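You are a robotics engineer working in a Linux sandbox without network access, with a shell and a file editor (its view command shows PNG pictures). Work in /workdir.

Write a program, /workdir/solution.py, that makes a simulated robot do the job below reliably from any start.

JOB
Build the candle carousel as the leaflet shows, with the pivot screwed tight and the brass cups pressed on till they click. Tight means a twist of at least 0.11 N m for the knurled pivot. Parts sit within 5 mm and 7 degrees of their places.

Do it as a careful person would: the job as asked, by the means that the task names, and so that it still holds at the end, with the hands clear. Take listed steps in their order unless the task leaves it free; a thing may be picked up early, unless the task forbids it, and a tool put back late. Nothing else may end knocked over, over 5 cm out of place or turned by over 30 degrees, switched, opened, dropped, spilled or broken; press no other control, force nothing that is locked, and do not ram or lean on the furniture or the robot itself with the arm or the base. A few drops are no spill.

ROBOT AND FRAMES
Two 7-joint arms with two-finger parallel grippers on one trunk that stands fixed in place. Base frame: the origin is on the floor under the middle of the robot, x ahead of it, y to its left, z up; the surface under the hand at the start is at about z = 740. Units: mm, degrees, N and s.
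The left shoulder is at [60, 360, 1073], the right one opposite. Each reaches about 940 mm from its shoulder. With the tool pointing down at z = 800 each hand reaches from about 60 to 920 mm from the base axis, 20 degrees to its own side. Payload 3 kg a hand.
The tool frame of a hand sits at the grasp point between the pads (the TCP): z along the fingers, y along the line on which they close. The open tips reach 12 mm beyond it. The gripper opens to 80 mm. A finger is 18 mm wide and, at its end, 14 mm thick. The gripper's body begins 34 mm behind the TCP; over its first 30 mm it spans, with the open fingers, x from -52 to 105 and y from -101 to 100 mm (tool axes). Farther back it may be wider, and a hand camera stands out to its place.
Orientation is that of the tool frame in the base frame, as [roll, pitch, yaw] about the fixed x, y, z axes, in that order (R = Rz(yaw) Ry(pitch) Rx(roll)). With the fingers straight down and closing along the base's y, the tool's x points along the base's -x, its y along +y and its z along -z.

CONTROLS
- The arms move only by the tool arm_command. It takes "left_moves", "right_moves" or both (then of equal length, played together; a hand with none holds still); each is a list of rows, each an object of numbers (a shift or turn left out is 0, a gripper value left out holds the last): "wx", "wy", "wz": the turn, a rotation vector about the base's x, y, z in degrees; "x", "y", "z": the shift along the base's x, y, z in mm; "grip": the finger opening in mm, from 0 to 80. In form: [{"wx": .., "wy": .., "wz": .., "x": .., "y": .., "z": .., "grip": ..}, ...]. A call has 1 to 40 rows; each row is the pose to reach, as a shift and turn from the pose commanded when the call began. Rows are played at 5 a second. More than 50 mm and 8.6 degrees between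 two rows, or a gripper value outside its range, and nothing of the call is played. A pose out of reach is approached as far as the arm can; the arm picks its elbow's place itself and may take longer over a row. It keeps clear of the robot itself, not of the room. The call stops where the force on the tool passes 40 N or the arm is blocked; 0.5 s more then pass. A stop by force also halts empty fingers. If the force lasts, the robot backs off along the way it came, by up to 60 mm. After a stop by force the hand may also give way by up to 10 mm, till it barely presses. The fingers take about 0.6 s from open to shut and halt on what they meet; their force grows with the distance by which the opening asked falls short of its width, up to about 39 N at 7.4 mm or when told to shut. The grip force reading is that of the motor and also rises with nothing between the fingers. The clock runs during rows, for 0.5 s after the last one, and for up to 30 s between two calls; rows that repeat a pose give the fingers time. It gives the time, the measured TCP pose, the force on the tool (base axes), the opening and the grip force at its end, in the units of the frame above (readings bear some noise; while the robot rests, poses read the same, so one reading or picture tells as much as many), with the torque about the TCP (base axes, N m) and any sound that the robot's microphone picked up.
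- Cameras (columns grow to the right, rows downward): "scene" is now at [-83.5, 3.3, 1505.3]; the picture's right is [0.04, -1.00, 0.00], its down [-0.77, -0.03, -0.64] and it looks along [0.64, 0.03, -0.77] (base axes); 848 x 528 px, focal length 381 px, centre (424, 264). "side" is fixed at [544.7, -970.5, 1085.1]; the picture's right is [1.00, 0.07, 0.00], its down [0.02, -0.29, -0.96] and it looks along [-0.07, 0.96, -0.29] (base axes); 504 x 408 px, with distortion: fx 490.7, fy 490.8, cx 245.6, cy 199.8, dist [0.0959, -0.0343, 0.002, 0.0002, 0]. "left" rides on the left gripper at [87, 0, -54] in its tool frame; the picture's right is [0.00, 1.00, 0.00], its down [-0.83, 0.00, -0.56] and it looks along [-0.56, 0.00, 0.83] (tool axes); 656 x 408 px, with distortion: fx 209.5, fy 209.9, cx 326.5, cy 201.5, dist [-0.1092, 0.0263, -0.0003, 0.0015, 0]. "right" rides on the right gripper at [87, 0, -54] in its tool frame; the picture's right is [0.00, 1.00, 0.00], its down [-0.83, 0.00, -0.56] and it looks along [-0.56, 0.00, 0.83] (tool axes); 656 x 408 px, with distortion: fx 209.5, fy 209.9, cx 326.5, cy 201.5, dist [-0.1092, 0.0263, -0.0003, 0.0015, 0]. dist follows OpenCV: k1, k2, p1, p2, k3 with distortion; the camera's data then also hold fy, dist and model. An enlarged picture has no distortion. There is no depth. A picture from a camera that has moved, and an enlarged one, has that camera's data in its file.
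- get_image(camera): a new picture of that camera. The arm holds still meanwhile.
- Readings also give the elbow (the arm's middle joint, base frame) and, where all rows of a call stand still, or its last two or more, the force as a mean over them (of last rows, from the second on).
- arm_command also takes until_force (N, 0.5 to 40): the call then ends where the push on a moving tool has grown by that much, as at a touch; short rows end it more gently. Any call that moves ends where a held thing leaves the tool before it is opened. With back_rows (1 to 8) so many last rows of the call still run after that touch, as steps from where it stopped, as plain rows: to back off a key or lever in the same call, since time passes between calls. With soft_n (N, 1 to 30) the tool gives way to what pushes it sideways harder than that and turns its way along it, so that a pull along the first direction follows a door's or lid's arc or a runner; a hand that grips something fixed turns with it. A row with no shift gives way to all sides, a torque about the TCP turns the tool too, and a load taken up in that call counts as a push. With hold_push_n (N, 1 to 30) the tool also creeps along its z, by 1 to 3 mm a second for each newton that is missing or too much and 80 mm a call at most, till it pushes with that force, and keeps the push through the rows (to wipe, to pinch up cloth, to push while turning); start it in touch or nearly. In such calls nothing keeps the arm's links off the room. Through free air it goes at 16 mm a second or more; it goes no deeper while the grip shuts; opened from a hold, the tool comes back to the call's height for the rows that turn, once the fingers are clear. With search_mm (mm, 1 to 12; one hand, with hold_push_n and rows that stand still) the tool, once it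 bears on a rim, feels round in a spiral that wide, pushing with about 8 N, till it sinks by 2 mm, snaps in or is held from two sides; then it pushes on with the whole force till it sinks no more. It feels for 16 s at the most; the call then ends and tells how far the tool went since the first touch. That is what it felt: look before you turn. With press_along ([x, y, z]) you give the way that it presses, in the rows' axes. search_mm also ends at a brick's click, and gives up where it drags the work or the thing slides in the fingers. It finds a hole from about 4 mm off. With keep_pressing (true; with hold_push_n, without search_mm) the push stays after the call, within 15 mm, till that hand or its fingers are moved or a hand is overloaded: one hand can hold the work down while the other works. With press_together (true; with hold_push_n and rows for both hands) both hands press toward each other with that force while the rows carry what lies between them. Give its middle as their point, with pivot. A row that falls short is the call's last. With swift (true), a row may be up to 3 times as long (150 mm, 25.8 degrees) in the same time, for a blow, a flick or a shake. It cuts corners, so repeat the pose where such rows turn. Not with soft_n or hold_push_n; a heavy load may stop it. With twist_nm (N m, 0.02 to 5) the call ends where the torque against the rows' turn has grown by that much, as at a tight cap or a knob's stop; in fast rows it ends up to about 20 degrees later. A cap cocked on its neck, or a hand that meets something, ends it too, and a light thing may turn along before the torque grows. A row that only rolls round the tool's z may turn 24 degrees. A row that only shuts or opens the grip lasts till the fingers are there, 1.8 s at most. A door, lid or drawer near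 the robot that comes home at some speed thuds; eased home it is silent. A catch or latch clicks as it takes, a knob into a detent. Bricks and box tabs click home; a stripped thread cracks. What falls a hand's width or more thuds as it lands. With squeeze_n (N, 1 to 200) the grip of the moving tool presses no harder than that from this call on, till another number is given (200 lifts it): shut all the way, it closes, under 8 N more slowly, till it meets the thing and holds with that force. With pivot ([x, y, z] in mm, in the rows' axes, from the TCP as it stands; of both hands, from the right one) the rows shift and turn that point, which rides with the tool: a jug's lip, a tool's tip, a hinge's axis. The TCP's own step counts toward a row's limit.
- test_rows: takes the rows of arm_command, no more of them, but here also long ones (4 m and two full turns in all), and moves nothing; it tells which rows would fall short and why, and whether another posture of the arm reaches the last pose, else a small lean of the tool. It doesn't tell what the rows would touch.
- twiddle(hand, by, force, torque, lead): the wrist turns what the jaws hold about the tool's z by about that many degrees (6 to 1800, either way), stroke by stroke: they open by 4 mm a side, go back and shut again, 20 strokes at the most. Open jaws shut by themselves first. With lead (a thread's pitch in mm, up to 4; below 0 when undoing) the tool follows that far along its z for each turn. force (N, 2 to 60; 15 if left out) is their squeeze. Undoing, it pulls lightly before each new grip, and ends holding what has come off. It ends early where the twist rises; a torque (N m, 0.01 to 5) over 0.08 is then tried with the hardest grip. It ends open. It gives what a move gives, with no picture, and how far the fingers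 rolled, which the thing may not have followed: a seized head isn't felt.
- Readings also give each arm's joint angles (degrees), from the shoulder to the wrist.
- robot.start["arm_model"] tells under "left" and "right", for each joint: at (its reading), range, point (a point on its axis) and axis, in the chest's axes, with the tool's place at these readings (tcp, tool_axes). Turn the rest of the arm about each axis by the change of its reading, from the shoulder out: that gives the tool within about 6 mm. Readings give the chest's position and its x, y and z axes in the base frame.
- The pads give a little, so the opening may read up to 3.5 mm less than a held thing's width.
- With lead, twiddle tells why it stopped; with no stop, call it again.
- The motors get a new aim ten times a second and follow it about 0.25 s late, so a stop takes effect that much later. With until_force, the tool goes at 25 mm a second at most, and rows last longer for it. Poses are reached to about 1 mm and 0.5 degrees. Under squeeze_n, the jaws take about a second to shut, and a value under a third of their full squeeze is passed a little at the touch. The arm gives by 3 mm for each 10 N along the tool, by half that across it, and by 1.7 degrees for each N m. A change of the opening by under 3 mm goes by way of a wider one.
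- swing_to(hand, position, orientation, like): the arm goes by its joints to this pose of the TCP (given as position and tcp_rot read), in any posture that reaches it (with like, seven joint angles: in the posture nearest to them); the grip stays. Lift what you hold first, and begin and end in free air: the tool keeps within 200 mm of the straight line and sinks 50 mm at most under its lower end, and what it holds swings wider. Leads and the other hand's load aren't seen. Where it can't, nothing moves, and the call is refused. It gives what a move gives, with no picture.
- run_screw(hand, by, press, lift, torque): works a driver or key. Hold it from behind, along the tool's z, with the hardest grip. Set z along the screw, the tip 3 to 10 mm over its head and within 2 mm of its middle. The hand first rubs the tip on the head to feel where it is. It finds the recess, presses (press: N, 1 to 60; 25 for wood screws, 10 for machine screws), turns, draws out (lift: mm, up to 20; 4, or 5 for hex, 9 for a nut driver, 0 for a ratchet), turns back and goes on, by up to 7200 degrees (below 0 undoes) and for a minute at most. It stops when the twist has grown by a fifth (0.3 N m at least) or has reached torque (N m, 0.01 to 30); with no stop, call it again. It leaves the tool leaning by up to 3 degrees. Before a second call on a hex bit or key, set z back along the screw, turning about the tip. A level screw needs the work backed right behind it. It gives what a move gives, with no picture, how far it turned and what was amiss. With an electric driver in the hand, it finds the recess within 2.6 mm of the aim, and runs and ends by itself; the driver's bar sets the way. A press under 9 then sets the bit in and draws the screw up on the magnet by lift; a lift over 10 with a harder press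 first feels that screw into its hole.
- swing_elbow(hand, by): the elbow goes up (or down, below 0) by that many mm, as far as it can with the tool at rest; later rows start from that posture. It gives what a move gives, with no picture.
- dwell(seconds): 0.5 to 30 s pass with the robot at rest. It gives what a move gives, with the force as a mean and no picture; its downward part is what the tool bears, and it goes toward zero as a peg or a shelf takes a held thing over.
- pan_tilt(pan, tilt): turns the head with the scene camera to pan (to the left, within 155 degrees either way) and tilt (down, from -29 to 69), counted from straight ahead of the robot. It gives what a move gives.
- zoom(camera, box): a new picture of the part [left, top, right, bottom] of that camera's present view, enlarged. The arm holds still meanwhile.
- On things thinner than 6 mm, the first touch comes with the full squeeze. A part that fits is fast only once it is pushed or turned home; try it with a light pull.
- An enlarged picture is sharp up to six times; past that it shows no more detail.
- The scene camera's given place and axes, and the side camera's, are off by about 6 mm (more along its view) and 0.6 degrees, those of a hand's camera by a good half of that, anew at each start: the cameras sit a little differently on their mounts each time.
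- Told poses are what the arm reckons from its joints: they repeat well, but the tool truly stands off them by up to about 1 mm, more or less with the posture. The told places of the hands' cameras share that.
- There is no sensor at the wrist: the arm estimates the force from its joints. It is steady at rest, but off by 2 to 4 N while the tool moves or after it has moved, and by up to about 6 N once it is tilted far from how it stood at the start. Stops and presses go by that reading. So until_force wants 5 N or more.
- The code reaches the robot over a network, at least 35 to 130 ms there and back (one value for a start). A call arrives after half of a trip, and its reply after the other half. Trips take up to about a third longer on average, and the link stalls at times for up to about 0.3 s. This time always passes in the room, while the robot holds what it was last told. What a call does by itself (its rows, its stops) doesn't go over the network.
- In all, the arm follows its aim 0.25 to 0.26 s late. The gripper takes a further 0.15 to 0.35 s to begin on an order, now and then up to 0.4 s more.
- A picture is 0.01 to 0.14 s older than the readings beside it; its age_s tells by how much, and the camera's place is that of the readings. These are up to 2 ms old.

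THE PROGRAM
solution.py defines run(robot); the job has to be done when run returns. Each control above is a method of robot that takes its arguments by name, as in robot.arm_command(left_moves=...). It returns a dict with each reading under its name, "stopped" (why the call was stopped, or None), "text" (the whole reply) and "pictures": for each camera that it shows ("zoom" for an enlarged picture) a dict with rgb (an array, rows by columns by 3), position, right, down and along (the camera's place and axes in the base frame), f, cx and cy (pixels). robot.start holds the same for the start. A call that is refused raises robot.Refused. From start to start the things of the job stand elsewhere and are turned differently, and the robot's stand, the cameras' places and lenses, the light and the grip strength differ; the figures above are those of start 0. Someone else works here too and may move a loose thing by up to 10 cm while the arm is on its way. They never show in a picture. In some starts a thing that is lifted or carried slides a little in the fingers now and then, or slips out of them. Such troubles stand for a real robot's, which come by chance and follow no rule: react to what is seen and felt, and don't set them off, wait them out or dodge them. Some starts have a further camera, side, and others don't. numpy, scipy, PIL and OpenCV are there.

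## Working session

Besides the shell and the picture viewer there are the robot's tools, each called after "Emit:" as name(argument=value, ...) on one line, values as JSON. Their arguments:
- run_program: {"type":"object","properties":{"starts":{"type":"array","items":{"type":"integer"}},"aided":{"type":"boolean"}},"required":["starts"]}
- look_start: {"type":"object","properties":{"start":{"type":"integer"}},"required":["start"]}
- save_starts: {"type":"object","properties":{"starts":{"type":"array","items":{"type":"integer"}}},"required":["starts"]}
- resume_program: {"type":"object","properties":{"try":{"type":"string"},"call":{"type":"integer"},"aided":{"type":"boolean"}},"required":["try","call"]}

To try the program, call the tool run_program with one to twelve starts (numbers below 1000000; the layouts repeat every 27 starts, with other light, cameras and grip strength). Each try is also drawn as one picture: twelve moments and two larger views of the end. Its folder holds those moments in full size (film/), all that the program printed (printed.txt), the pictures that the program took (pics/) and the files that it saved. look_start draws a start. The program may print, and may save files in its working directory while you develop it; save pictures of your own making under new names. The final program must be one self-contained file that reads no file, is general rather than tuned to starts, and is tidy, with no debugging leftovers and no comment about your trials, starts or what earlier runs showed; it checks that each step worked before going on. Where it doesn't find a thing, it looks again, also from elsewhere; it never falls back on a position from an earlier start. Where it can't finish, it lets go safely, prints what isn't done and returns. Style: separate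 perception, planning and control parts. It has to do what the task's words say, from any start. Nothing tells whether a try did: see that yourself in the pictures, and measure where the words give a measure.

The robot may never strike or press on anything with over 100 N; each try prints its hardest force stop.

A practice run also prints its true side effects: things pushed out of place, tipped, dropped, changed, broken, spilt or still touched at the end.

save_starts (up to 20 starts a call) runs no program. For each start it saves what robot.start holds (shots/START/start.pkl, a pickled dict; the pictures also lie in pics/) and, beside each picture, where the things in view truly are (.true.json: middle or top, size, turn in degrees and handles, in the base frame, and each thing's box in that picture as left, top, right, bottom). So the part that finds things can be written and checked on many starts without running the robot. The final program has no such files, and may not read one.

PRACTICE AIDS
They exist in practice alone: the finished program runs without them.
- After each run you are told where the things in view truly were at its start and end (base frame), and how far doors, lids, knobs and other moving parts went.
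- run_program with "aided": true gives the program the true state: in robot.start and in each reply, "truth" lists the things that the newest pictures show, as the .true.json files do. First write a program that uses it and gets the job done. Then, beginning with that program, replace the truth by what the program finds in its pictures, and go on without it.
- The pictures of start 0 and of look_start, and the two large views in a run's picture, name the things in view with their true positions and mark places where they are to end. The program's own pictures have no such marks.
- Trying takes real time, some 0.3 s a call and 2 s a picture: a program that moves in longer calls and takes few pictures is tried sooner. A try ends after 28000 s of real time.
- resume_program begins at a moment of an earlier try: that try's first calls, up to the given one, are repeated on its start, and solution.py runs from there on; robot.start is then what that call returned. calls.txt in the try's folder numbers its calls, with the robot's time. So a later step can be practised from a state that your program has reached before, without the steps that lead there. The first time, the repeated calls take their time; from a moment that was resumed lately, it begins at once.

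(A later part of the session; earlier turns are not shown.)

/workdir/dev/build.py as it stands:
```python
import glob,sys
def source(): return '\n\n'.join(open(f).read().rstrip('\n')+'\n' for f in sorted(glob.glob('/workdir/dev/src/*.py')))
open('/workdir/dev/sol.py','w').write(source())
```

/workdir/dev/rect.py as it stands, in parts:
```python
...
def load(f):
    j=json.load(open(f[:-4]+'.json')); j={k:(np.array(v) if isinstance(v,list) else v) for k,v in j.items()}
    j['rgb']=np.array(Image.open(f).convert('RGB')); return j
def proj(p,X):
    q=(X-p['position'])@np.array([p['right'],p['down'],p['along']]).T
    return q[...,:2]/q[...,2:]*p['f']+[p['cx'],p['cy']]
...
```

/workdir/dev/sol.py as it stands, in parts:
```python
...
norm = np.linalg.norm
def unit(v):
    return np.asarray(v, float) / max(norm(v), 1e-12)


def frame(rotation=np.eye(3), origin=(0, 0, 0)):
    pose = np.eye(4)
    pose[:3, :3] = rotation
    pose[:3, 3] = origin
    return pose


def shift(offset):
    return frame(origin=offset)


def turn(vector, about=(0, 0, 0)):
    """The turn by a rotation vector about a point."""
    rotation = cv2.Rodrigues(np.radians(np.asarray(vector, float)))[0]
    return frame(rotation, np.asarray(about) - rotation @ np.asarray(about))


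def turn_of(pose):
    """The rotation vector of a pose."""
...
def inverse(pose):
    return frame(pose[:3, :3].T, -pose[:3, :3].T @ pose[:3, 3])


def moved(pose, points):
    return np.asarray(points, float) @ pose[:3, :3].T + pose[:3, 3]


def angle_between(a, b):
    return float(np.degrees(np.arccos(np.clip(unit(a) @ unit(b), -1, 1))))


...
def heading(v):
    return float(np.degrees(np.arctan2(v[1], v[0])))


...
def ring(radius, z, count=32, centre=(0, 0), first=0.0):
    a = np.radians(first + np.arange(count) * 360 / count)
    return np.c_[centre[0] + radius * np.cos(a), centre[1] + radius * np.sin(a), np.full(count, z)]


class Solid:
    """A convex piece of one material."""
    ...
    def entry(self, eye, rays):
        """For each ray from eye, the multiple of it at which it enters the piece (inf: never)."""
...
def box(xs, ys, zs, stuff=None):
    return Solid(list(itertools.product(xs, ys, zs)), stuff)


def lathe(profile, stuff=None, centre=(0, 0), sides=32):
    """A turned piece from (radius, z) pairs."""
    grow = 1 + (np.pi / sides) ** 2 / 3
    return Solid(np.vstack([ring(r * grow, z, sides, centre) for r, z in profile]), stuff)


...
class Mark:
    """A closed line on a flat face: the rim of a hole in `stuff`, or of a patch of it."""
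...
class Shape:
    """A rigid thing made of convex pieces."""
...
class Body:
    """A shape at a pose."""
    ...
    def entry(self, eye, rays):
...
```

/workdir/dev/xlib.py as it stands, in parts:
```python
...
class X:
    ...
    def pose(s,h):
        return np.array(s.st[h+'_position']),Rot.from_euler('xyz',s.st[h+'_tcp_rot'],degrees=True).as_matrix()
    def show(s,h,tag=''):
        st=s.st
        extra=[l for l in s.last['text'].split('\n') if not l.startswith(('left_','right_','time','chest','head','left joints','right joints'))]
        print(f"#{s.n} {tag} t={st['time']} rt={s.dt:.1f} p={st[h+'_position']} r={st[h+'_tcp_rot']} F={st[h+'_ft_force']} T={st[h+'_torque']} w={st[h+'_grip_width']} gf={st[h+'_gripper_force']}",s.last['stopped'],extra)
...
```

View /workdir/v/a.png

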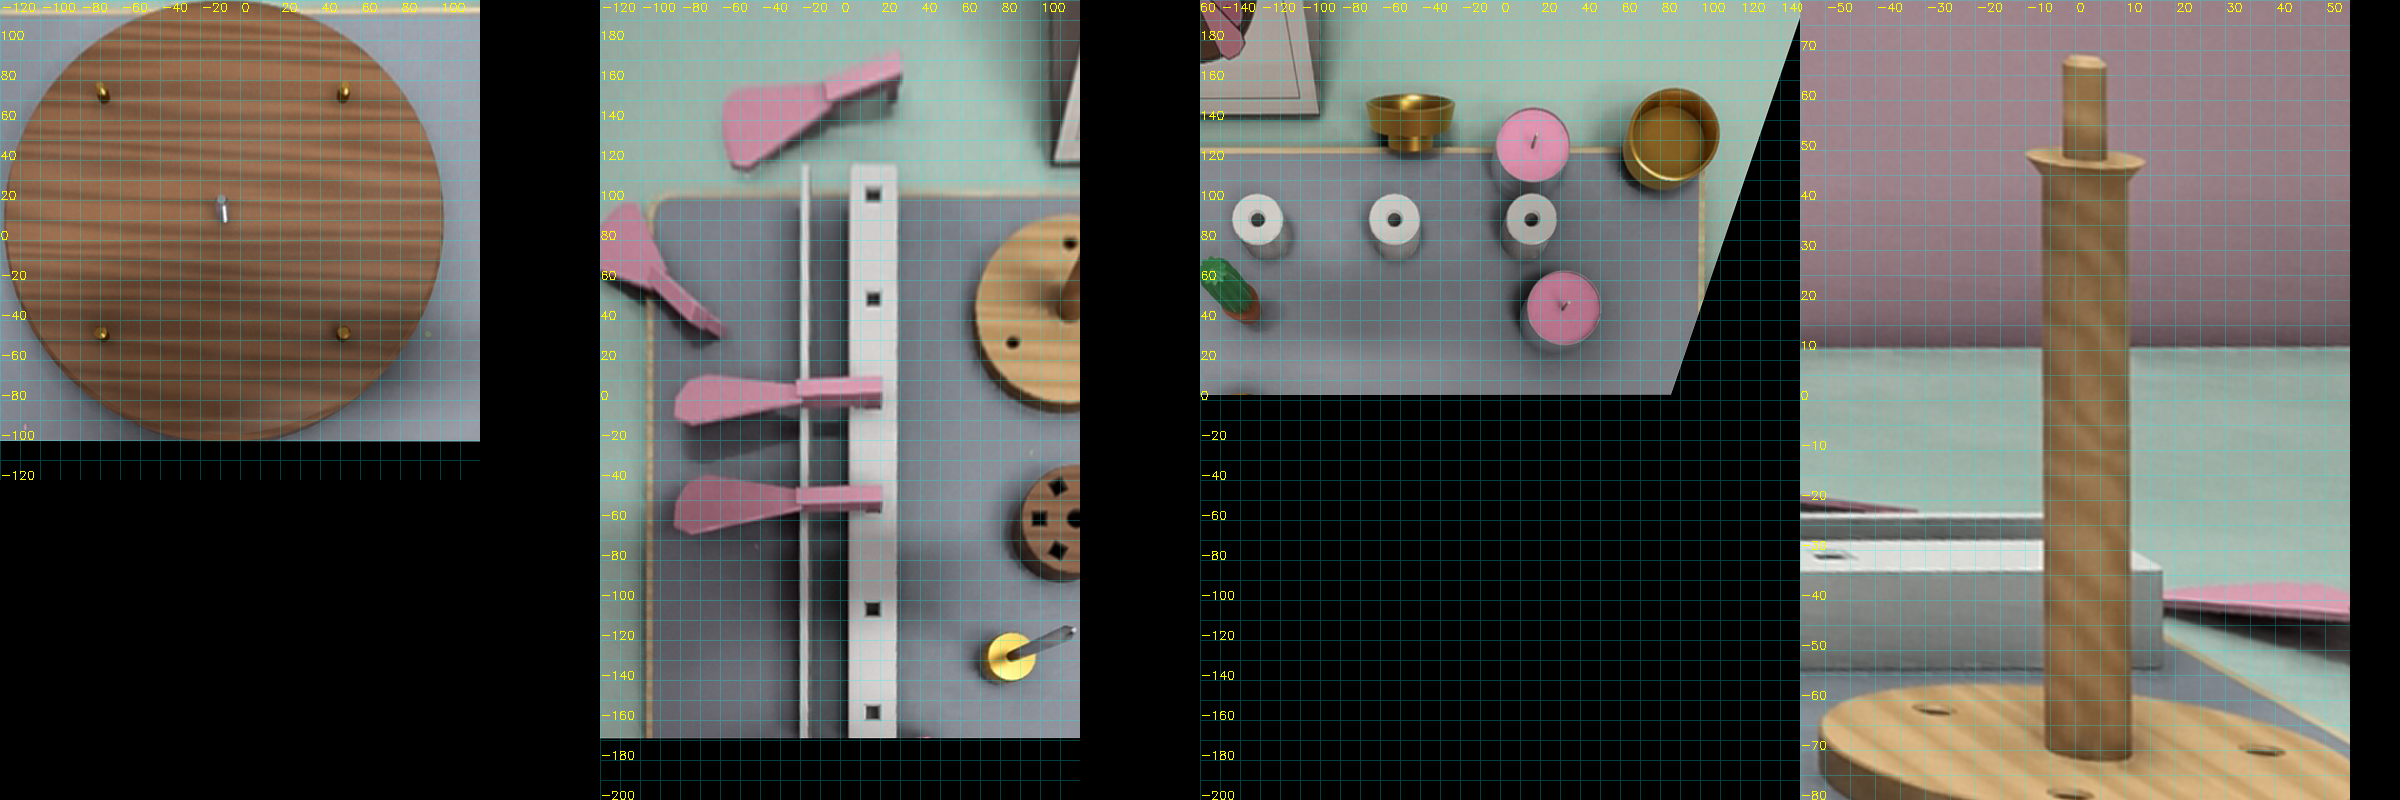

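```bash
cd /workdir/dev && cat > src/b_kit.py <<'E'
# ======================================================================================
# Shapes of the kit and of the hand. A part's z points up when it is built in, and its
# origin is the point that comes to rest on its seat.
# ======================================================================================

BASE_HEIGHT, TRAY_HEIGHT = 16.0, 9.0
PEGS = ring(85, 0, 4, first=45)
FIGURE_HOLES = ring(35, 8, 3, first=90)
VANE_HOLES = ring(19, 16, 6)
RACK_HOLES = np.array([(-165 + 52 * i, 305, 6) for i in range(6)], float)
STANDS = np.array([(80, -190 - 68 * i, 0) for i in range(3)], float)


def vane_blade():
    outline = [(34.5, 6.5), (87, 23), (96, 18), (99, 0)]
    plate = [(x, side * y, z) for x, y in outline for side in (1, -1) for z in (-0.8, 0.8)]
    return Solid(moved(shift(4.5 * Z) @ turn(32 * X), plate), "pink")


def hub_marks(z, normal):
    squares = [ring(8.4 / np.sqrt(2), z, 4, hole[:2], heading(hole) + 45) for hole in VANE_HOLES]
    return [Mark(points, normal, "walnut") for points in squares + [ring(5.3, z, 24)]]


BASE = Shape("base", [lathe([(110, -BASE_HEIGHT), (110, -3), (107, 0)], "walnut", sides=96),
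                      lathe([(3, 0), (3, 11), (2, 12)], "steel", sides=16)]
             + [lathe([(3, 0), (3, 4.8), (1.8, 6)], "brass", peg[:2], 16) for peg in PEGS])
TRAY = Shape("tray", [box((-200, 125), (-415, 430), (-BASE_HEIGHT - TRAY_HEIGHT, -BASE_HEIGHT), "pine")])
RACK = Shape("rack", [box((-180, 110), (293, 317), (-BASE_HEIGHT, 6), "white"),
                      box((-180, 110), (337, 340), (-BASE_HEIGHT, 6), "white")],
             [Mark(ring(5.6, hole[2], 4, hole[:2], 45), Z, "white") for hole in RACK_HOLES])
STAND = Shape("stand", [lathe([(12.5, -16), (12.5, 0)], "white")], [Mark(ring(4.2, 0, 16), Z, "white")])
LEAFLET = Shape("leaflet", [Solid([(x + back, y, z) for x, z in ((0, 0), (140, 262))
                                   for y in (-210, 210) for back in (0, 3)], "white")])

CUP = Shape("cup", [lathe([(12, 0), (12, 7.4)], "brass"),
                    lathe([(12, 7.3), (21.5, 8), (23.25, 17.4), (22.8, 18)], "brass")])
PIVOT = Shape("pivot", [lathe([(12, 0), (12.9, 2), (12.9, 14), (12, 16)], "brass"),
                        lathe([(3, 16), (3, 71), (0.5, 78)], "steel", sides=16)])
TEALIGHT = Shape("tealight", [lathe([(18, 0), (19, 1), (19, 15.5)], "tin")],
                 [Mark(ring(18.5, 15, 32), Z, "pink", hole=False), Mark(ring(17.6, 0, 32), -Z, "pink", hole=False)])
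TURNTABLE = Shape("turntable", [lathe([(49, 0), (50, 1), (50, 7), (49, 8)], "pine", sides=64),
                                lathe([(8, 8), (8, 124)], "pine", sides=24),
                                lathe([(8, 122), (11, 126), (11, 127)], "pine", sides=24),
                                lathe([(4, 127), (4, 147), (3, 148)], "pine", sides=16)],
                  [Mark(ring(3.9, 7.6, 16, hole[:2]), Z, "pine") for hole in FIGURE_HOLES])
CACTUS = Shape("cactus", [lathe([(2, -8), (3, -7), (3, 0)], "pine", sides=16),
                          lathe([(7.5, 0), (9.4, 12)], "clay", sides=24),
                          lathe([(6.8, 12), (8, 18), (8, 38), (5.5, 42), (1, 43.5)], "green", sides=20)])
HUB = Shape("hub", [lathe([(27.5, 0), (28, 0.5), (28, 15.5), (27.5, 16)], "walnut", sides=48)],
            hub_marks(16, Z) + hub_marks(0, -Z))
VANE = Shape("vane", [box((-2.9, 2.9), (-2.9, 2.9), (-14, 0), "pink"),
                      box((-4, 37), (-4, 4), (0, 9), "pink"), vane_blade()])


def finger(side, opening):
    """One finger's pad, tip, slant and root, in the tool frame."""
    def piece(stuff, *levels):
        return Solid([(sign * half, side * (opening / 2 + y), z)
                      for z, half, *ys in levels for y in ys for sign in (1, -1)], stuff)
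    return [piece("rubber", (-9, 9, 0, 9.2), (5, 9, 0, 9.2), (7.8, 7.8, 0, 9.2), (9, 5, 0, 9.2)),
            piece("grey", (-9, 9, 9.2, 14), (5, 9, 9.2, 14), (7.8, 7.8, 9.2, 14), (9, 5, 9.2, 14)),
            piece(None, (-8, 9, 6, 15), (-26, 10.5, 17, 27)),
            piece(None, (-26, 10.5, 13, 27), (-40, 11, 10, 27))]


@functools.lru_cache(maxsize=64)
def hand_shape(opening):
    palm = Solid([(sx * x, sy * y, z) for z, x, y in ((-35, 17, 96), (-42, 21, 102), (-75, 27, 103), (-128, 33, 103))
                  for sx in (1, -1) for sy in (1, -1)])
    return Shape("hand", finger(1, opening) + finger(-1, opening) + [palm])
E
cat > src/c_vision.py <<'E'
# ======================================================================================
# Perception: pictures, and fitting shapes to their edges
# ======================================================================================

ANY = (-9, 9)
COLOURS = {  # ranges of log(red / green), log(green / blue) and log(brightness)
    "pink": ((0.24, 1.0), (-0.5, -0.06), (3.2, 9)),
    "brass": ((0.0, 0.95), (0.72, 9), (2.8, 9)),
    "walnut": ((0.2, 0.85), (0.12, 0.8), (2.8, 9)),
    "pine": ((0.08, 0.62), (0.2, 0.95), (3.3, 9)),
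    "clay": ((0.4, 1.4), (0.15, 1.1), (2.8, 9)),
    "green": ((-2, -0.3), (0.3, 1.5), ANY),
    "mint": ((-0.42, -0.07), (0.0, 0.27), (3.6, 9)),
    "mat": ((-0.14, 0.1), (-0.25, 0.0), (3.4, 9)),
    "white": ((-0.08, 0.12), (-0.08, 0.1), (4.3, 9)),
    "steel": ((-0.25, 0.25), (-0.2, 0.25), ANY),
    "grey": ((-0.15, 0.2), (-0.15, 0.12), (4.0, 9)),
    "tin": (ANY, ANY, ANY),
    "rubber": ((-0.25, 0.25), (-0.25, 0.25), (-9, 4.2)),
}


def likeness(rgb, stuff):
    """From 0 to 1: how well colours agree with a material."""
    logs = np.log(rgb + np.float32(6))
    values = logs[..., 0] - logs[..., 1], logs[..., 1] - logs[..., 2], logs.max(-1)
    inside = np.min([np.minimum(v - low, high - v) for v, (low, high) in zip(values, COLOURS[stuff])], axis=0)
    return np.clip(0.5 + inside / 0.08, 0, 1)


@dataclass(eq=False)
class Standpoint:
    """A camera's pose (x right, y down, z along) and how far off it may be (mm, degrees)."""
    pose: np.ndarray
    slack: tuple = (0.01, 0.001)


class View:
    """A picture without distortion; `screens` are the bodies that may hide things in it."""

    def __init__(self, picture, standpoint, balance=(1, 1, 1), screens=()):
        self.rgb = cv2.GaussianBlur(picture["rgb"].astype(np.float32) * np.float32(balance), (0, 0), 0.6)
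        self.f, self.middle = picture["f"], np.array([picture["cx"], picture["cy"]]) - 0.5
        self.size = np.array(self.rgb.shape[1::-1])
        self.standpoint, self.screens = standpoint, list(screens)

    @property
    def eye(self):
        return self.standpoint.pose[:3, 3]

    def local(self, points):
        return (points - self.eye) @ self.standpoint.pose[:3, :3]

    def pixels(self, points):
        q = self.local(points)
        return q[..., :2] / np.maximum(q[..., 2:], 1) * self.f + self.middle

    def rays(self, pixels):
        flat = (np.asarray(pixels, float) - self.middle) / self.f
        return np.concatenate([flat, np.ones_like(flat[..., :1])], -1) @ self.standpoint.pose[:3, :3].T

    def on_level(self, pixels, z):
        rays = self.rays(pixels)
        return self.eye + rays * (z - self.eye[2]) / np.minimum(rays[..., 2:], -1e-3)

    def scale(self, point):
        """Pixels for each mm at a point."""
        return self.f / max(self.local(point)[2], 20)

    def contains(self, pixels, margin=0):
        return ((pixels >= margin) & (pixels <= self.size - 1 - margin)).all(-1)

    def colours(self, pixels):
        grid = np.float32(pixels).reshape(len(pixels), -1, 2)
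        found = cv2.remap(self.rgb, grid, None, cv2.INTER_LINEAR, borderMode=cv2.BORDER_REPLICATE)
        return found.reshape(*np.shape(pixels)[:-1], 3)

    def depth(self, bodies, pixels):
        rays = self.rays(pixels)
        return np.min([np.full(len(rays), np.inf)] + [body.entry(self.eye, rays) for body in bodies], axis=0)


@dataclass(eq=False)
class Edges:
    """Points on a body's visible edges, with the picture's direction out of its material."""
    points: np.ndarray
    pixels: np.ndarray
    normals: np.ndarray
    stuffs: np.ndarray
    offsets: np.ndarray = None    # how far along the normal the picture shows the edge
    weights: np.ndarray = None    # and how clearly


def expected_edges(body, view, others=(), most=260):
    """Where the body's outline and marks should show."""
    eye = moved(inverse(body.pose), view.eye)
    lines = [(*solid.outline(eye), solid.centre, solid.stuff, 1, True) for solid in body.shape.solids if solid.stuff]
    lines += [(mark.points, np.roll(mark.points, 1, 0), mark.points.mean(0), mark.stuff, -1 if mark.hole else 1, False)
              for mark in body.shape.marks if unit(eye - mark.points[0]) @ mark.normal > 0.25]
    line = np.repeat(np.arange(len(lines)), [len(entry[0]) for entry in lines])
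    starts, ends, centres, stuffs, signs, outlines = zip(*lines)
    starts, ends = moved(body.pose, np.vstack(starts)), moved(body.pose, np.vstack(ends))
    along = view.pixels(ends) - view.pixels(starts)
    lengths = np.minimum(norm(along, axis=1), 3000) + 1e-9
    run = np.cumsum(lengths)
    marks = np.arange(1, run[-1], 2.0)
    edge = np.searchsorted(run, marks)
    points = ends[edge] + (starts[edge] - ends[edge]) * ((run[edge] - marks) / lengths[edge])[:, None]
    pixels = view.pixels(points)
    keep = np.flatnonzero(view.contains(pixels, 4) & (view.local(points)[:, 2] > 10))
    keep = keep[np.linspace(0, len(keep) - 1, min(most, len(keep))).astype(int)]
    points, pixels, edge = points[keep], pixels[keep], edge[keep]
    line = line[edge]
    normals = along[edge][:, ::-1] * [1, -1] / (norm(along[edge], axis=1, keepdims=True) + 1e-9)
    outward = pixels - view.pixels(moved(body.pose, np.array(centres)))[line]
    normals *= (np.sign((normals * outward).sum(1)) * np.array(signs)[line])[:, None]
    depth = view.local(points)[:, 2]
    own = view.depth([body], pixels + 2.5 * normals)
    seen = np.where(np.array(outlines)[line], own > depth + 2, own > depth - 4)
    screens = [other for other in (*view.screens, *others) if other is not body]
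    both_sides = view.depth(screens, np.vstack([pixels + 3 * normals, pixels - 3 * normals]))
    seen &= both_sides.reshape(2, -1).min(0) > depth - 1
    return Edges(points[seen], pixels[seen], normals[seen], np.array(stuffs)[line][seen])


def measure_edges(edges, view, reach):
    """Looks up to `reach` pixels to each side for the step from the material to what is behind it."""
    stride = max(1.0, reach / 20)
    count = int(np.ceil(reach / stride)) + 4
    at = np.arange(-count, count + 1) * stride
    line = edges.pixels[:, None] + at[:, None] * edges.normals[:, None]
    across = edges.normals[:, None, ::-1] * [1, -1]
    profile = (view.colours(line) + view.colours(line + across) + view.colours(line - across)) / 3
    step = (profile[:, 4:-2] + profile[:, 5:-1] / 2 - profile[:, 2:-4] - profile[:, 1:-5] / 2) / 4
    strength = norm(step, axis=2) + 1.5 * norm(step - step.mean(2, keepdims=True), axis=2)
    like = np.zeros(profile.shape[:2])
    for stuff in set(edges.stuffs):
        like[edges.stuffs == stuff] = likeness(profile[edges.stuffs == stuff], stuff)
    inner, outer = np.maximum(like[:, :-8], like[:, 2:-6]), np.minimum(like[:, 8:], like[:, 7:-1])
    before, peak, after = strength[:, :-2], strength[:, 1:-1], strength[:, 2:]
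    clear = (peak >= before) * (peak >= after) * peak ** 2 / (peak ** 2 + 30) * (0.15 + 0.85 * inner) * (1 - 0.65 * outer)
    best = (clear * peak ** 0.25 * np.exp(-0.5 * (at[4:-4] / reach) ** 2)).argmax(1)
    row = np.arange(len(best))
    before, peak, after = before[row, best], peak[row, best], after[row, best]
    fine = np.clip((after - before) / (2 * (2 * peak - before - after) + 1e-6), -0.5, 0.5)
    edges.offsets, edges.weights = at[4:-4][best] + stride * fine, clear[row, best]
    return edges


def doubt(mm, degrees, axes=np.eye(3)):
    """The weight of a pose that is known to so many mm and degrees along the given axes."""
    rotate = np.kron(np.eye(2), axes)
    spread = np.r_[np.broadcast_to(mm, 3), np.broadcast_to(degrees, 3)]
    return rotate @ np.diag(1.0 / spread ** 2) @ rotate.T


def fit(bodies, views, reach=3.0, priors=None):
    """Moves the bodies, and the standpoints within their slack, till the edges match the pictures.

    The poses must be right to about `reach` mm. Returns the covariance of the bodies' shifts
    and turns about their origins.
    """
    standpoints = list({id(view.standpoint): view.standpoint for view in views}.values())
    movers = [*bodies, *standpoints]
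    priors = [*(priors or [doubt(30, 40)] * len(bodies)), *(doubt(*s.slack) for s in standpoints)]
    prior = np.zeros((6 * len(movers),) * 2)
    for i, block in enumerate(priors):
        prior[6 * i:6 * i + 6, 6 * i:6 * i + 6] = block
    first = [mover.pose for mover in movers]
    information = prior
    for mm in [reach * 0.6 ** i for i in range(12) if reach * 0.6 ** i > 0.55] + [0.5, 0.4]:
        slopes, offsets, weights, widths = [], [], [], []
        for view, (i, body) in itertools.product(views, enumerate(bodies)):
            edges = expected_edges(body, view, bodies)
            if len(edges.points) < 8:
                continue
            scale = view.scale(edges.points.mean(0))
            measure_edges(edges, view, max(2.5, mm * scale))
            q = view.local(edges.points)
            pull = np.c_[edges.normals, -(edges.normals * q[:, :2]).sum(1) / q[:, 2]] * view.f / q[:, 2:]
            pull = pull @ view.standpoint.pose[:3, :3].T
            slope = np.zeros((len(q), len(prior)))
            for k, sign in ((i, 1), (movers.index(view.standpoint), -1)):
                lever = np.radians(np.cross(edges.points - movers[k].pose[:3, 3], pull))
                slope[:, 6 * k:6 * k + 6] = sign * np.c_[pull, lever]
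            noise = np.hypot(0.35, 0.1 * scale)
            slopes.append(slope)
            offsets.append(edges.offsets)
            weights.append(edges.weights / noise ** 2 * min(0.3, 30 / len(q)))
            widths.append(np.full(len(q), max(1.5 * noise, 0.3 * mm * scale)))
        if not slopes:
            break
        slope, offset, weight, width = map(np.concatenate, (slopes, offsets, weights, widths))
        strayed = np.concatenate([np.r_[m.pose[:3, 3] - p[:3, 3], turn_of(m.pose @ inverse(p))]
                                  for m, p in zip(movers, first)])
        damping = np.diag(np.tile([1, 1, 1, 0.2, 0.2, 0.2], len(movers))) * 0.3 / max(mm, 1) ** 0.5
        change = np.zeros(len(prior))
        for widen in (3, 1.5, 1, 1):
            trust = weight / (1 + ((offset - slope @ change) / (1.5 * widen * width)) ** 2) ** 2
            information = (slope.T * trust) @ slope + prior
            change = np.linalg.solve(information + damping, slope.T @ (trust * offset) - prior @ strayed)
        for mover, delta in zip(movers, change.reshape(-1, 6)):
            mover.pose = shift(delta[:3]) @ turn(delta[3:], mover.pose[:3, 3]) @ mover.pose
    return np.linalg.inv(information)[:6 * len(bodies), :6 * len(bodies)]


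def agreement(body, views, others=()):
    """The share of the body's expected edges that the pictures show, and how many were expected."""
    found = expected = 0
    for view in views:
        edges = expected_edges(body, view, others)
        if len(edges.points) >= 8:
            limit = max(1.0, 0.5 * view.scale(body.centre))
            measure_edges(edges, view, 2.5 * limit)
            found += (np.clip(edges.weights / 0.25, 0, 1) ** 2 * (abs(edges.offsets) < limit)).sum()
            expected += len(edges.points)
    return found / max(expected, 1), expected


def told_pose(picture):
    u, _, vt = np.linalg.svd(np.c_[picture["right"], picture["down"], picture["along"]])
    return frame(u @ vt, picture["position"])


def tool_pose(reading, side):
    rotation = Rotation.from_euler("xyz", reading[side + "_tcp_rot"], degrees=True).as_matrix()
    return frame(rotation, reading[side + "_position"])
E
cat > dv.py <<'E'
import os; os.environ['OPENBLAS_NUM_THREADS']='1'
from sol import *
import pickle,time
from rect import grid,load
np.set_printoptions(precision=2,suppress=True,linewidth=170)
def overlay(view,bodies,size=(480,320),crop=True,found=True):
    pts=np.vstack([view.pixels(b.points) for b in bodies]) if bodies else np.zeros((1,2))
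    lo=np.clip(pts.min(0)-15,0,view.size-20); hi=np.clip(pts.max(0)+15,lo+20,view.size)
    if not crop or not bodies: lo=np.zeros(2);hi=view.size
    s=min(size[0]/(hi-lo)[0],size[1]/(hi-lo)[1]); lo=(lo+hi)/2-np.array(size)/2/s
    im=cv2.warpAffine(np.clip(view.rgb,0,255).astype(np.uint8),np.array([[s,0,-lo[0]*s],[0,s,-lo[1]*s]]),size,flags=cv2.INTER_LINEAR)
    for b in bodies:
        e=expected_edges(b,view,bodies)
        if len(e.points)<2: continue
        lim=max(1,.5*view.scale(b.centre)); measure_edges(e,view,2.5*lim)
        for p,o,w in zip(e.pixels,e.offsets,e.weights):
            q=np.round((p-lo)*s).astype(int)
            cv2.rectangle(im,tuple(map(int,q)),tuple(map(int,q+[1,0])),(0,255,0) if abs(o)<lim and w>.18 else (0,0,255),-1)
    return im
def ps(T): return f"{T[:3,3].round(2)} tilt {angle_between(T[:3,2],Z):.1f} yaw {heading(T[:3,0]):.1f}"
def shapefit(build,p0,cases,iters=4,reach=1.0,prior=2.0):
    """cases: list of (body, views): refines shape numbers and the poses together"""
    from scipy.spatial import cKDTree
    p=np.array(p0,float); n=len(p)
    for it in range(iters):
        sh=build(p); alts=[build(p+.1*e) for e in np.eye(n)]
        H=np.eye(n)/prior**2; g=-(p-p0)/prior**2
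        for body,views in cases:
            body.shape=sh; fit([body],views,reach)
            Js=[];rs=[];ws=[]
            for v in views:
                e=expected_edges(body,v,most=700)
                if len(e.points)<8: continue
                sc=v.scale(e.points.mean(0)); measure_edges(e,v,max(3,reach*sc*(2 if it==0 else 1)))
                def res(b):
                    v2=View.__new__(View); v2.__dict__.update(v.__dict__); v2.screens=[]
                    a=expected_edges(b,v2,most=5000); d,i=cKDTree(np.c_[a.pixels,a.normals*8]).query(np.c_[e.pixels,e.normals*8])
                    return np.where(d<3+.2*sc,((a.pixels[i]-e.pixels)*a.normals[i]).sum(1),0)
                r0=res(Body(sh,body.pose))
                J=[(res(Body(a,body.pose))-r0)/.1 for a in alts]
                q=v.local(e.points); pull=np.c_[e.normals,-(e.normals*q[:,:2]).sum(1)/q[:,2]]*v.f/q[:,2:]@v.standpoint.pose[:3,:3].T
                J=np.c_[np.clip(np.array(J).T,-2*sc,2*sc),pull,np.radians(np.cross(e.points-body.pose[:3,3],pull))]
                noise=np.hypot(.35,.1*sc)
                Js.append(J);rs.append(e.offsets);ws.append(e.weights/noise**2/(1+(e.offsets/(noise*(6 if it<2 else 2.5)))**2)**2*.2)
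            if not Js: continue
            J=np.vstack(Js);r=np.concatenate(rs);w=np.concatenate(ws)
            A=(J.T*w)@J; b=J.T@(w*r); A[n:,n:]+=np.eye(6)*1e-3
            K=A[:n,n:]@np.linalg.inv(A[n:,n:])
            H+=A[:n,:n]-K@A[n:,:n]; g+=b[:n]-K@b[n:]
        p+=np.linalg.solve(H,g)
    print('shape',p,'\n   +-',np.sqrt(np.diag(np.linalg.inv(H))))
    for body,views in cases: body.shape=build(p)
    return p
E
python3 build.py; cat > t1.py <<'E'
from dv import *
def loadrun(n):
    st,log=pickle.load(open(f'../runs/007_start{n}/log.pkl','rb'))
    sps={};V=[]
    for l in log:
        T=told_pose(l['pic']); key=(l['cam'],l['st']['time'] if l['cam'] in('left','right') else 0)
        sp=sps.setdefault(key,Standpoint(T,(2,.3) if l['cam'] in('left','right') else (6,.6)))
        v=View(l['pic'],sp,screens=[Body(hand_shape(l['st'][h+'_grip_width']),tool_pose(l['st'],h)) for h in('left','right')])
        v.l=l; v.told=T; v.cam=l['cam']; v.tag=l['tag']; V.append(v); del l['pic']
    return st,V
def tb(st,name,shape):
    return [Body(shape,shift(t['centre'])@turn(t['yaw']*Z)@shift(-shape.centre)) for t in st['truth'] if t['name'].endswith(name)]
if __name__=='__main__':
    st,V=loadrun(10)
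    tt=tb(st,'turntable',TURNTABLE)[0]; hub=tb(st,'hub',HUB)[0]; base=Body(BASE,shift([583,-60,765]))
    use=[v for v in V if v.tag in('base','tt','stud','peg')]
    t=time.time()
    fit([tt,hub,base],[v for v in use if v.tag in('base','tt')],12,[doubt(.1,.1),doubt(.3,.3),doubt(2,.1)])
    fit([tt,hub,base],use,2,[doubt(.1,.1),doubt(.3,.3),doubt(2,.1)])
    print(time.time()-t)
    for b in(tt,hub,base): print(ps(b.pose),agreement(b,use))
    for v in use:
        if v.tag=='base': D=inverse(v.told)@v.standpoint.pose; print(v.cam,D[:3,3],turn_of(D))
    grid([overlay(V[i],[tt,hub,base],(640,400),False) for i in(19,20,22,30,31,32,38,75,76)],'../v/a.png',3)
E
python3 t1.py
```

```text
3.968505620956421
[633.08 140.03 748.96] tilt 0.8 yaw -90.0 (np.float64(0.8640920029801475), 4020)
[517.76 139.97 748.53] tilt 0.7 yaw -89.8 (np.float64(0.9463907304618894), 1155)
[582.74 -60.1  766.87] tilt 0.1 yaw 0.3 (np.float64(0.8238402442454906), 6867)
scene [-6.93 -4.96 -0.18] [-0.13 -0.01 -0.03]
side [-0.12 -3.17 -6.57] [ 0.03 -0.08  0.28]
left [0.8  0.72 1.05] [ 0.27  0.09 -0.01]
left [1.38 0.28 1.38] [ 0.11  0.01 -0.06]
left [ 0.16 -0.06  0.87] [0.14 0.17 0.1 ]
left [ 0.74 -0.7   0.72] [-0.03  0.1   0.1 ]
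left [1.39 0.58 0.96] [ 0.24 -0.03  0.05]
right [-2.39 -0.37 -9.5 ] [ 0.9  -0.15  0.  ]
right [-2.17 -0.16 -9.16] [ 0.75 -0.    0.06]
right [-4.1  -1.67 -9.45] [ 0.59 -0.15  0.04]
right [-2.54 -2.75 -9.11] [ 0.57 -0.1   0.12]
right [-2.03 -0.19 -9.74] [ 0.73 -0.09  0.03]
```

View /workdir/v/a.png

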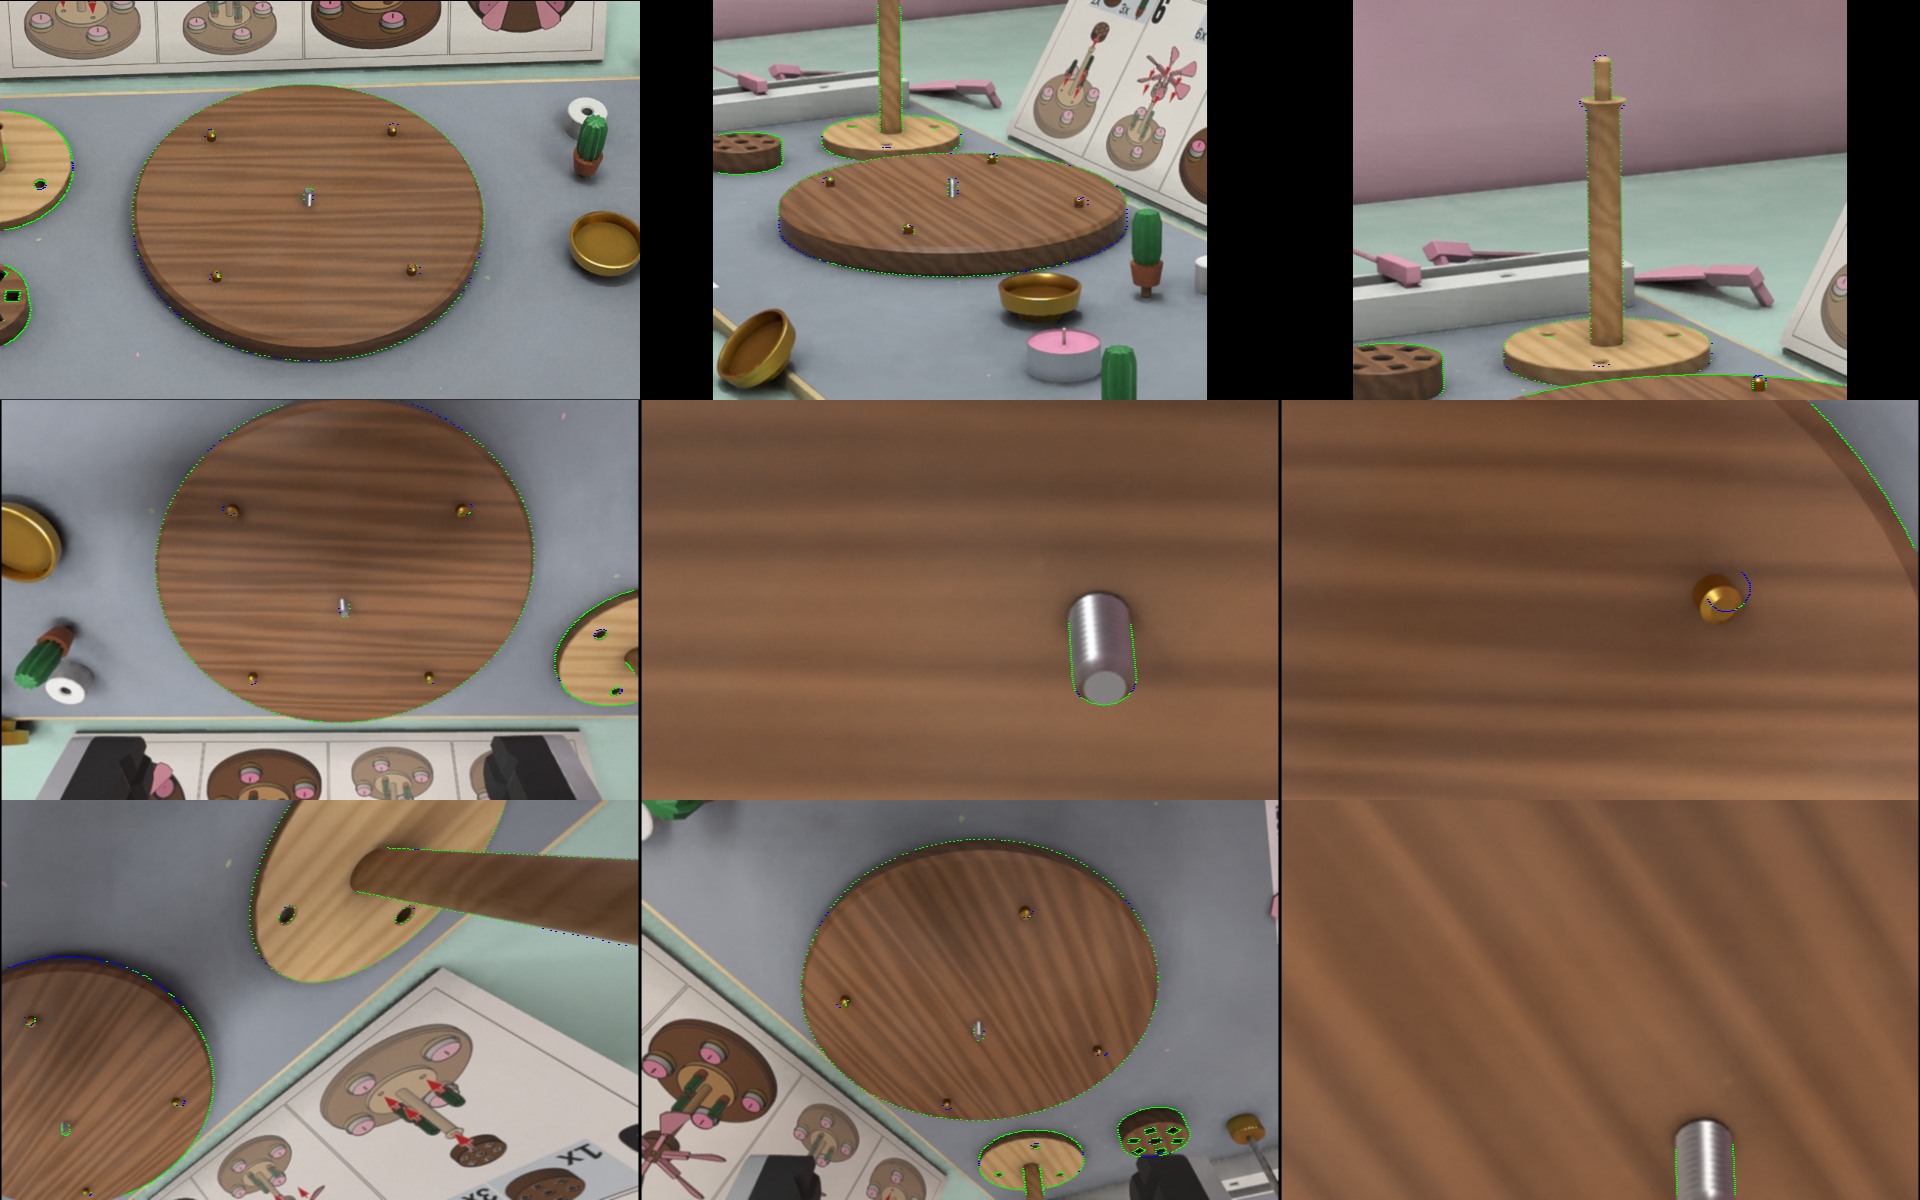

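```bash
cd /workdir/dev && python3 - <<'E'
s=open('dv.py').read()
s=s[:s.index('def shapefit')]+'''def shapefit(build,p0,cases,iters=4,reach=1.0,prior=2.0,wide=2):
    """cases: list of (bodies, views, priors); p0: dict; build(p)-> list of shapes"""
    from scipy.spatial import cKDTree
    from types import SimpleNamespace as NS
    names=list(p0); p0=np.array(list(p0.values()),float); p=p0.copy(); n=len(p)
    B=lambda p:{s.name:s for s in build(NS(**dict(zip(names,p))))}
    firsts={}
    for it in range(iters):
        sh=B(p); alts=[B(p+.1*e) for e in np.eye(n)]
        allp=lambda s:np.vstack([s.points]+[m.points for m in s.marks])
        H=np.eye(n)/prior**2; g=-(p-p0)/prior**2; back=[]
        for bodies,views,priors in cases:
            sps=list({id(v.standpoint):v.standpoint for v in views}.values()); movers=bodies+sps
            N=n+6*len(movers); A=np.zeros((N,N)); b=np.zeros(N)
            for k,(m,P) in enumerate(zip(movers,(priors or [doubt(30,40)]*len(bodies))+[doubt(*s.slack) for s in sps])):
                f=firsts.setdefault(id(m),m.pose); sl=slice(n+6*k,n+6*k+6); A[sl,sl]+=P; b[sl]-=P@np.r_[m.pose[:3,3]-f[:3,3],turn_of(m.pose@inverse(f))]
            for body in bodies: body.shape=sh.get(body.shape.name,body.shape)
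            for v in views:
              for i,body in enumerate(bodies):
                e=expected_edges(body,v,bodies,most=600)
                if len(e.points)<8: continue
                sc=v.scale(e.points.mean(0)); measure_edges(e,v,max(3,reach*sc*(2 if it<wide else .7)))
                v2=View.__new__(View); v2.__dict__.update(v.__dict__); v2.screens=[]; v2.depth=lambda b,px:np.full(len(px),np.inf)
                def res(b):
                    a=expected_edges(b,v2,most=5000); d,i=cKDTree(np.c_[a.points*sc,a.normals*8]).query(np.c_[e.points*sc,e.normals*8])
                    return np.where(d<5+.4*sc,((a.pixels[i]-e.pixels)*a.normals[i]).sum(1),0)
                J=np.zeros((len(e.points),N)); nm=body.shape.name
                if nm in sh:
                    r0=res(body)
                    for k,a in enumerate(alts):
                        if not np.array_equal(allp(a[nm]),allp(sh[nm])): J[:,k]=np.clip((res(Body(a[nm],body.pose))-r0)/.1,-2*sc,2*sc)
                q=v.local(e.points); pull=np.c_[e.normals,-(e.normals*q[:,:2]).sum(1)/q[:,2]]*v.f/q[:,2:]@v.standpoint.pose[:3,:3].T
                for k,sg in((i,1),(movers.index(v.standpoint),-1)):
                    J[:,n+6*k:n+6*k+6]=sg*np.c_[pull,np.radians(np.cross(e.points-movers[k].pose[:3,3],pull))]
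                noise=np.hypot(.35,.07*sc)
                w=e.weights/noise**2/(1+(e.offsets/(noise*(10 if it<wide else 3)))**2)**2*.2
                A+=(J.T*w)@J; b+=J.T@(w*e.offsets)
            Ai=np.linalg.inv(A[n:,n:]); K=A[:n,n:]@Ai
            H+=A[:n,:n]-K@A[n:,:n]; g+=b[:n]-K@b[n:]; back.append((movers,Ai,A[n:,:n],b[n:]))
        dp=np.linalg.solve(H,g); p+=dp
        for movers,Ai,C,b in back:
            for m,d in zip(movers,(Ai@(b-C@dp)).reshape(-1,6)): m.pose=shift(d[:3])@turn(d[3:],m.pose[:3,3])@m.pose
    print('  '.join(f'{k}={v:.2f}({s:.2f})' for k,v,s in zip(names,p,np.sqrt(np.diag(np.linalg.inv(H))))))
    sh=B(p)
    for bodies,_,_ in cases:
        for b in bodies: b.shape=sh.get(b.shape.name,b.shape)
'''
open('dv.py','w').write(s)
E
cat > t2.py <<'E'
from t1 import *
def build(p):
    return [Shape("base", [lathe([(p.R-p.cb,-p.H),(p.R, -p.H+p.cb), (p.R, -p.ct), (p.R-p.ct, 0)], "walnut", sides=96),lathe([(p.sr, 0), (p.sr, p.sh-1.1), (p.sr-1.1, p.sh)], "steel", sides=16)]
             + [lathe([(p.pr, 0), (p.pr, p.ph-1.3), (p.pr-1.3, p.ph)], "brass", peg[:2], 16) for peg in ring(p.pR,0,4,first=45)]),
     Shape("turntable", [lathe([(50-p.tc, 0), (50, p.tc), (50, p.th-p.tc), (50-p.tc, p.th)], "pine", sides=64),lathe([(p.cr, p.th), (p.cr, p.c0)], "pine", sides=24),
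                                lathe([(p.cr, p.c0), (p.c2, p.c1-.5), (p.c2, p.c1)], "pine", sides=24),lathe([(p.pin, p.c1), (p.pin, 146.8), (p.pin-1.2, 148)], "pine", sides=16)],
                  [Mark(ring(p.hr, p.hz, 16, hole[:2]), Z, "pine") for hole in ring(p.hR,8,3,first=90)]),
     Shape("hub", [lathe([(28-p.hc, 0), (28, p.hc), (28, 16-p.hc), (28-p.hc, 16)], "walnut", sides=48)],[Mark(q,Z,'walnut') for q in [ring(p.sq/np.sqrt(2),16,4,h[:2],heading(h)+45) for h in ring(p.vR,16,6)]+[ring(p.mid,16,24)]])]
cases=[];keep=[]
for n in(10,11,23):
    st,V=loadrun(n)
    tt=tb(st,'turntable',TURNTABLE)[0]; hub=tb(st,'hub',HUB)[0]; base=Body(BASE,shift(tt.pose[:3,3]+[-50,-200,16]))
    use=[v for v in V if v.tag in('base','tt','stud','peg')]
    bs=[tt,base]+([hub] if n!=23 else []); pr=[doubt(.01,.01),doubt([.01,.01,2],.01),doubt(.01,.01)][:len(bs)]
    for v in use: v.standpoint.slack=(10,1)
    fit(bs,[v for v in use if v.tag in('base','tt')],12,pr)
    cases.append((bs,use,pr)); del V
shapefit(build,dict(R=110,cb=1,H=16,ct=2.5,sr=3,sh=12,pr=3,ph=6,pR=85,tc=1,th=8,cr=8,c0=123,c1=128,c2=11,pin=4,hr=3.9,hz=7.6,hR=35,hc=.6,sq=8.4,vR=19,mid=5.3),cases,5)
for bs,use,pr in cases:
    print(ps(bs[1].pose),[round(agreement(b,use)[0],2) for b in bs])
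    for v in use:
        if v.tag=='base' and v.cam in('left','right'): D=inverse(v.told)@v.standpoint.pose; print('  ',v.cam,D[:3,3],turn_of(D))
grid([overlay(use[i],bs,(640,400),False) for i in(0,3,4,5,6,11)],'../v/a.png',3)
E
time python3 t2.py
```

```text
R=109.85(0.01)  cb=0.36(0.06)  H=16.95(0.06)  ct=3.05(0.03)  sr=2.97(0.00)  sh=11.60(0.03)  pr=2.91(0.01)  ph=5.51(0.04)  pR=83.07(0.01)  tc=0.66(0.02)  th=8.89(0.03)  cr=7.88(0.00)  c0=123.59(0.06)  c1=128.07(0.02)  c2=10.84(0.02)  pin=3.92(0.01)  hr=3.36(0.02)  hz=8.08(0.03)  hR=35.08(0.03)  hc=0.77(0.03)  sq=8.00(0.05)  vR=18.99(0.04)  mid=5.06(0.08)
[583.   -60.   767.18] tilt 0.0 yaw 0.0 [np.float64(0.96), np.float64(0.9), np.float64(0.96)]
   left [ 0.17 -0.06  1.44] [0.07 0.24 0.01]
   left [ 0.81 -0.44  1.44] [-0.04  0.19  0.01]
   left [-0.48 -0.37  1.19] [0.02 0.27 0.1 ]
   left [-0.09 -0.28  1.06] [0.   0.27 0.07]
   left [ 0.35 -0.48  1.41] [0.   0.21 0.03]
   right [-3.06 -1.14 -9.07] [0.7  0.01 0.02]
   right [-2.71 -0.55 -8.87] [0.64 0.07 0.09]
   right [-4.67 -1.52 -9.19] [0.62 0.05 0.04]
   right [-3.4  -2.24 -8.81] [0.62 0.07 0.07]
   right [-2.82 -0.53 -9.26] [0.64 0.05 0.08]
[583.   -60.   767.21] tilt 0.0 yaw 0.0 [np.float64(0.97), np.float64(0.91), np.float64(0.95)]
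   left [ 1.81  5.04 -1.25] [-0.15 -0.17  0.18]
   left [ 2.46  4.97 -0.72] [-0.27 -0.26  0.16]
   left [ 2.63  4.54 -1.33] [-0.2  -0.17  0.24]
   left [ 2.09  4.72 -0.74] [-0.26 -0.15  0.22]
   left [ 1.91  4.76 -1.03] [-0.24 -0.24  0.18]
   right [ 1.16 -0.23 -2.25] [ 0.31  0.17 -0.07]
   right [ 0.35  0.96 -1.5 ] [ 0.27  0.2  -0.  ]
   right [ 0.53 -1.86 -3.12] [ 0.27  0.14 -0.06]
   right [ 1.02 -0.59 -2.45] [ 0.25  0.17 -0.02]
   right [ 1.12  0.13 -2.38] [ 0.29  0.16 -0.04]
[583.   -10.01 767.14] tilt 0.0 yaw 0.0 [np.float64(0.97), np.float64(0.9)]
   left [ 4.27 -0.02 -8.96] [0.14 0.23 0.09]
   left [ 4.37  0.08 -8.6 ] [0.16 0.23 0.15]
   left [ 5.05 -0.38 -8.86] [0.15 0.09 0.06]
   left [ 4.57 -0.52 -8.8 ] [0.08 0.27 0.07]
   left [ 4.61  0.   -8.8 ] [0.13 0.19 0.13]
   right [-0.39  5.11  3.65] [-0.17  0.14  0.02]
   right [-2.03  4.74  3.75] [-0.22  0.14  0.1 ]
   right [0.36 3.26 2.95] [-0.18  0.16  0.04]
   right [-0.68  4.36  3.16] [-0.24  0.19  0.07]
   right [-1.06  4.58  4.25] [-0.21  0.14  0.05]
real	0m47.516s
user	0m36.177s
sys	0m1.216s
```

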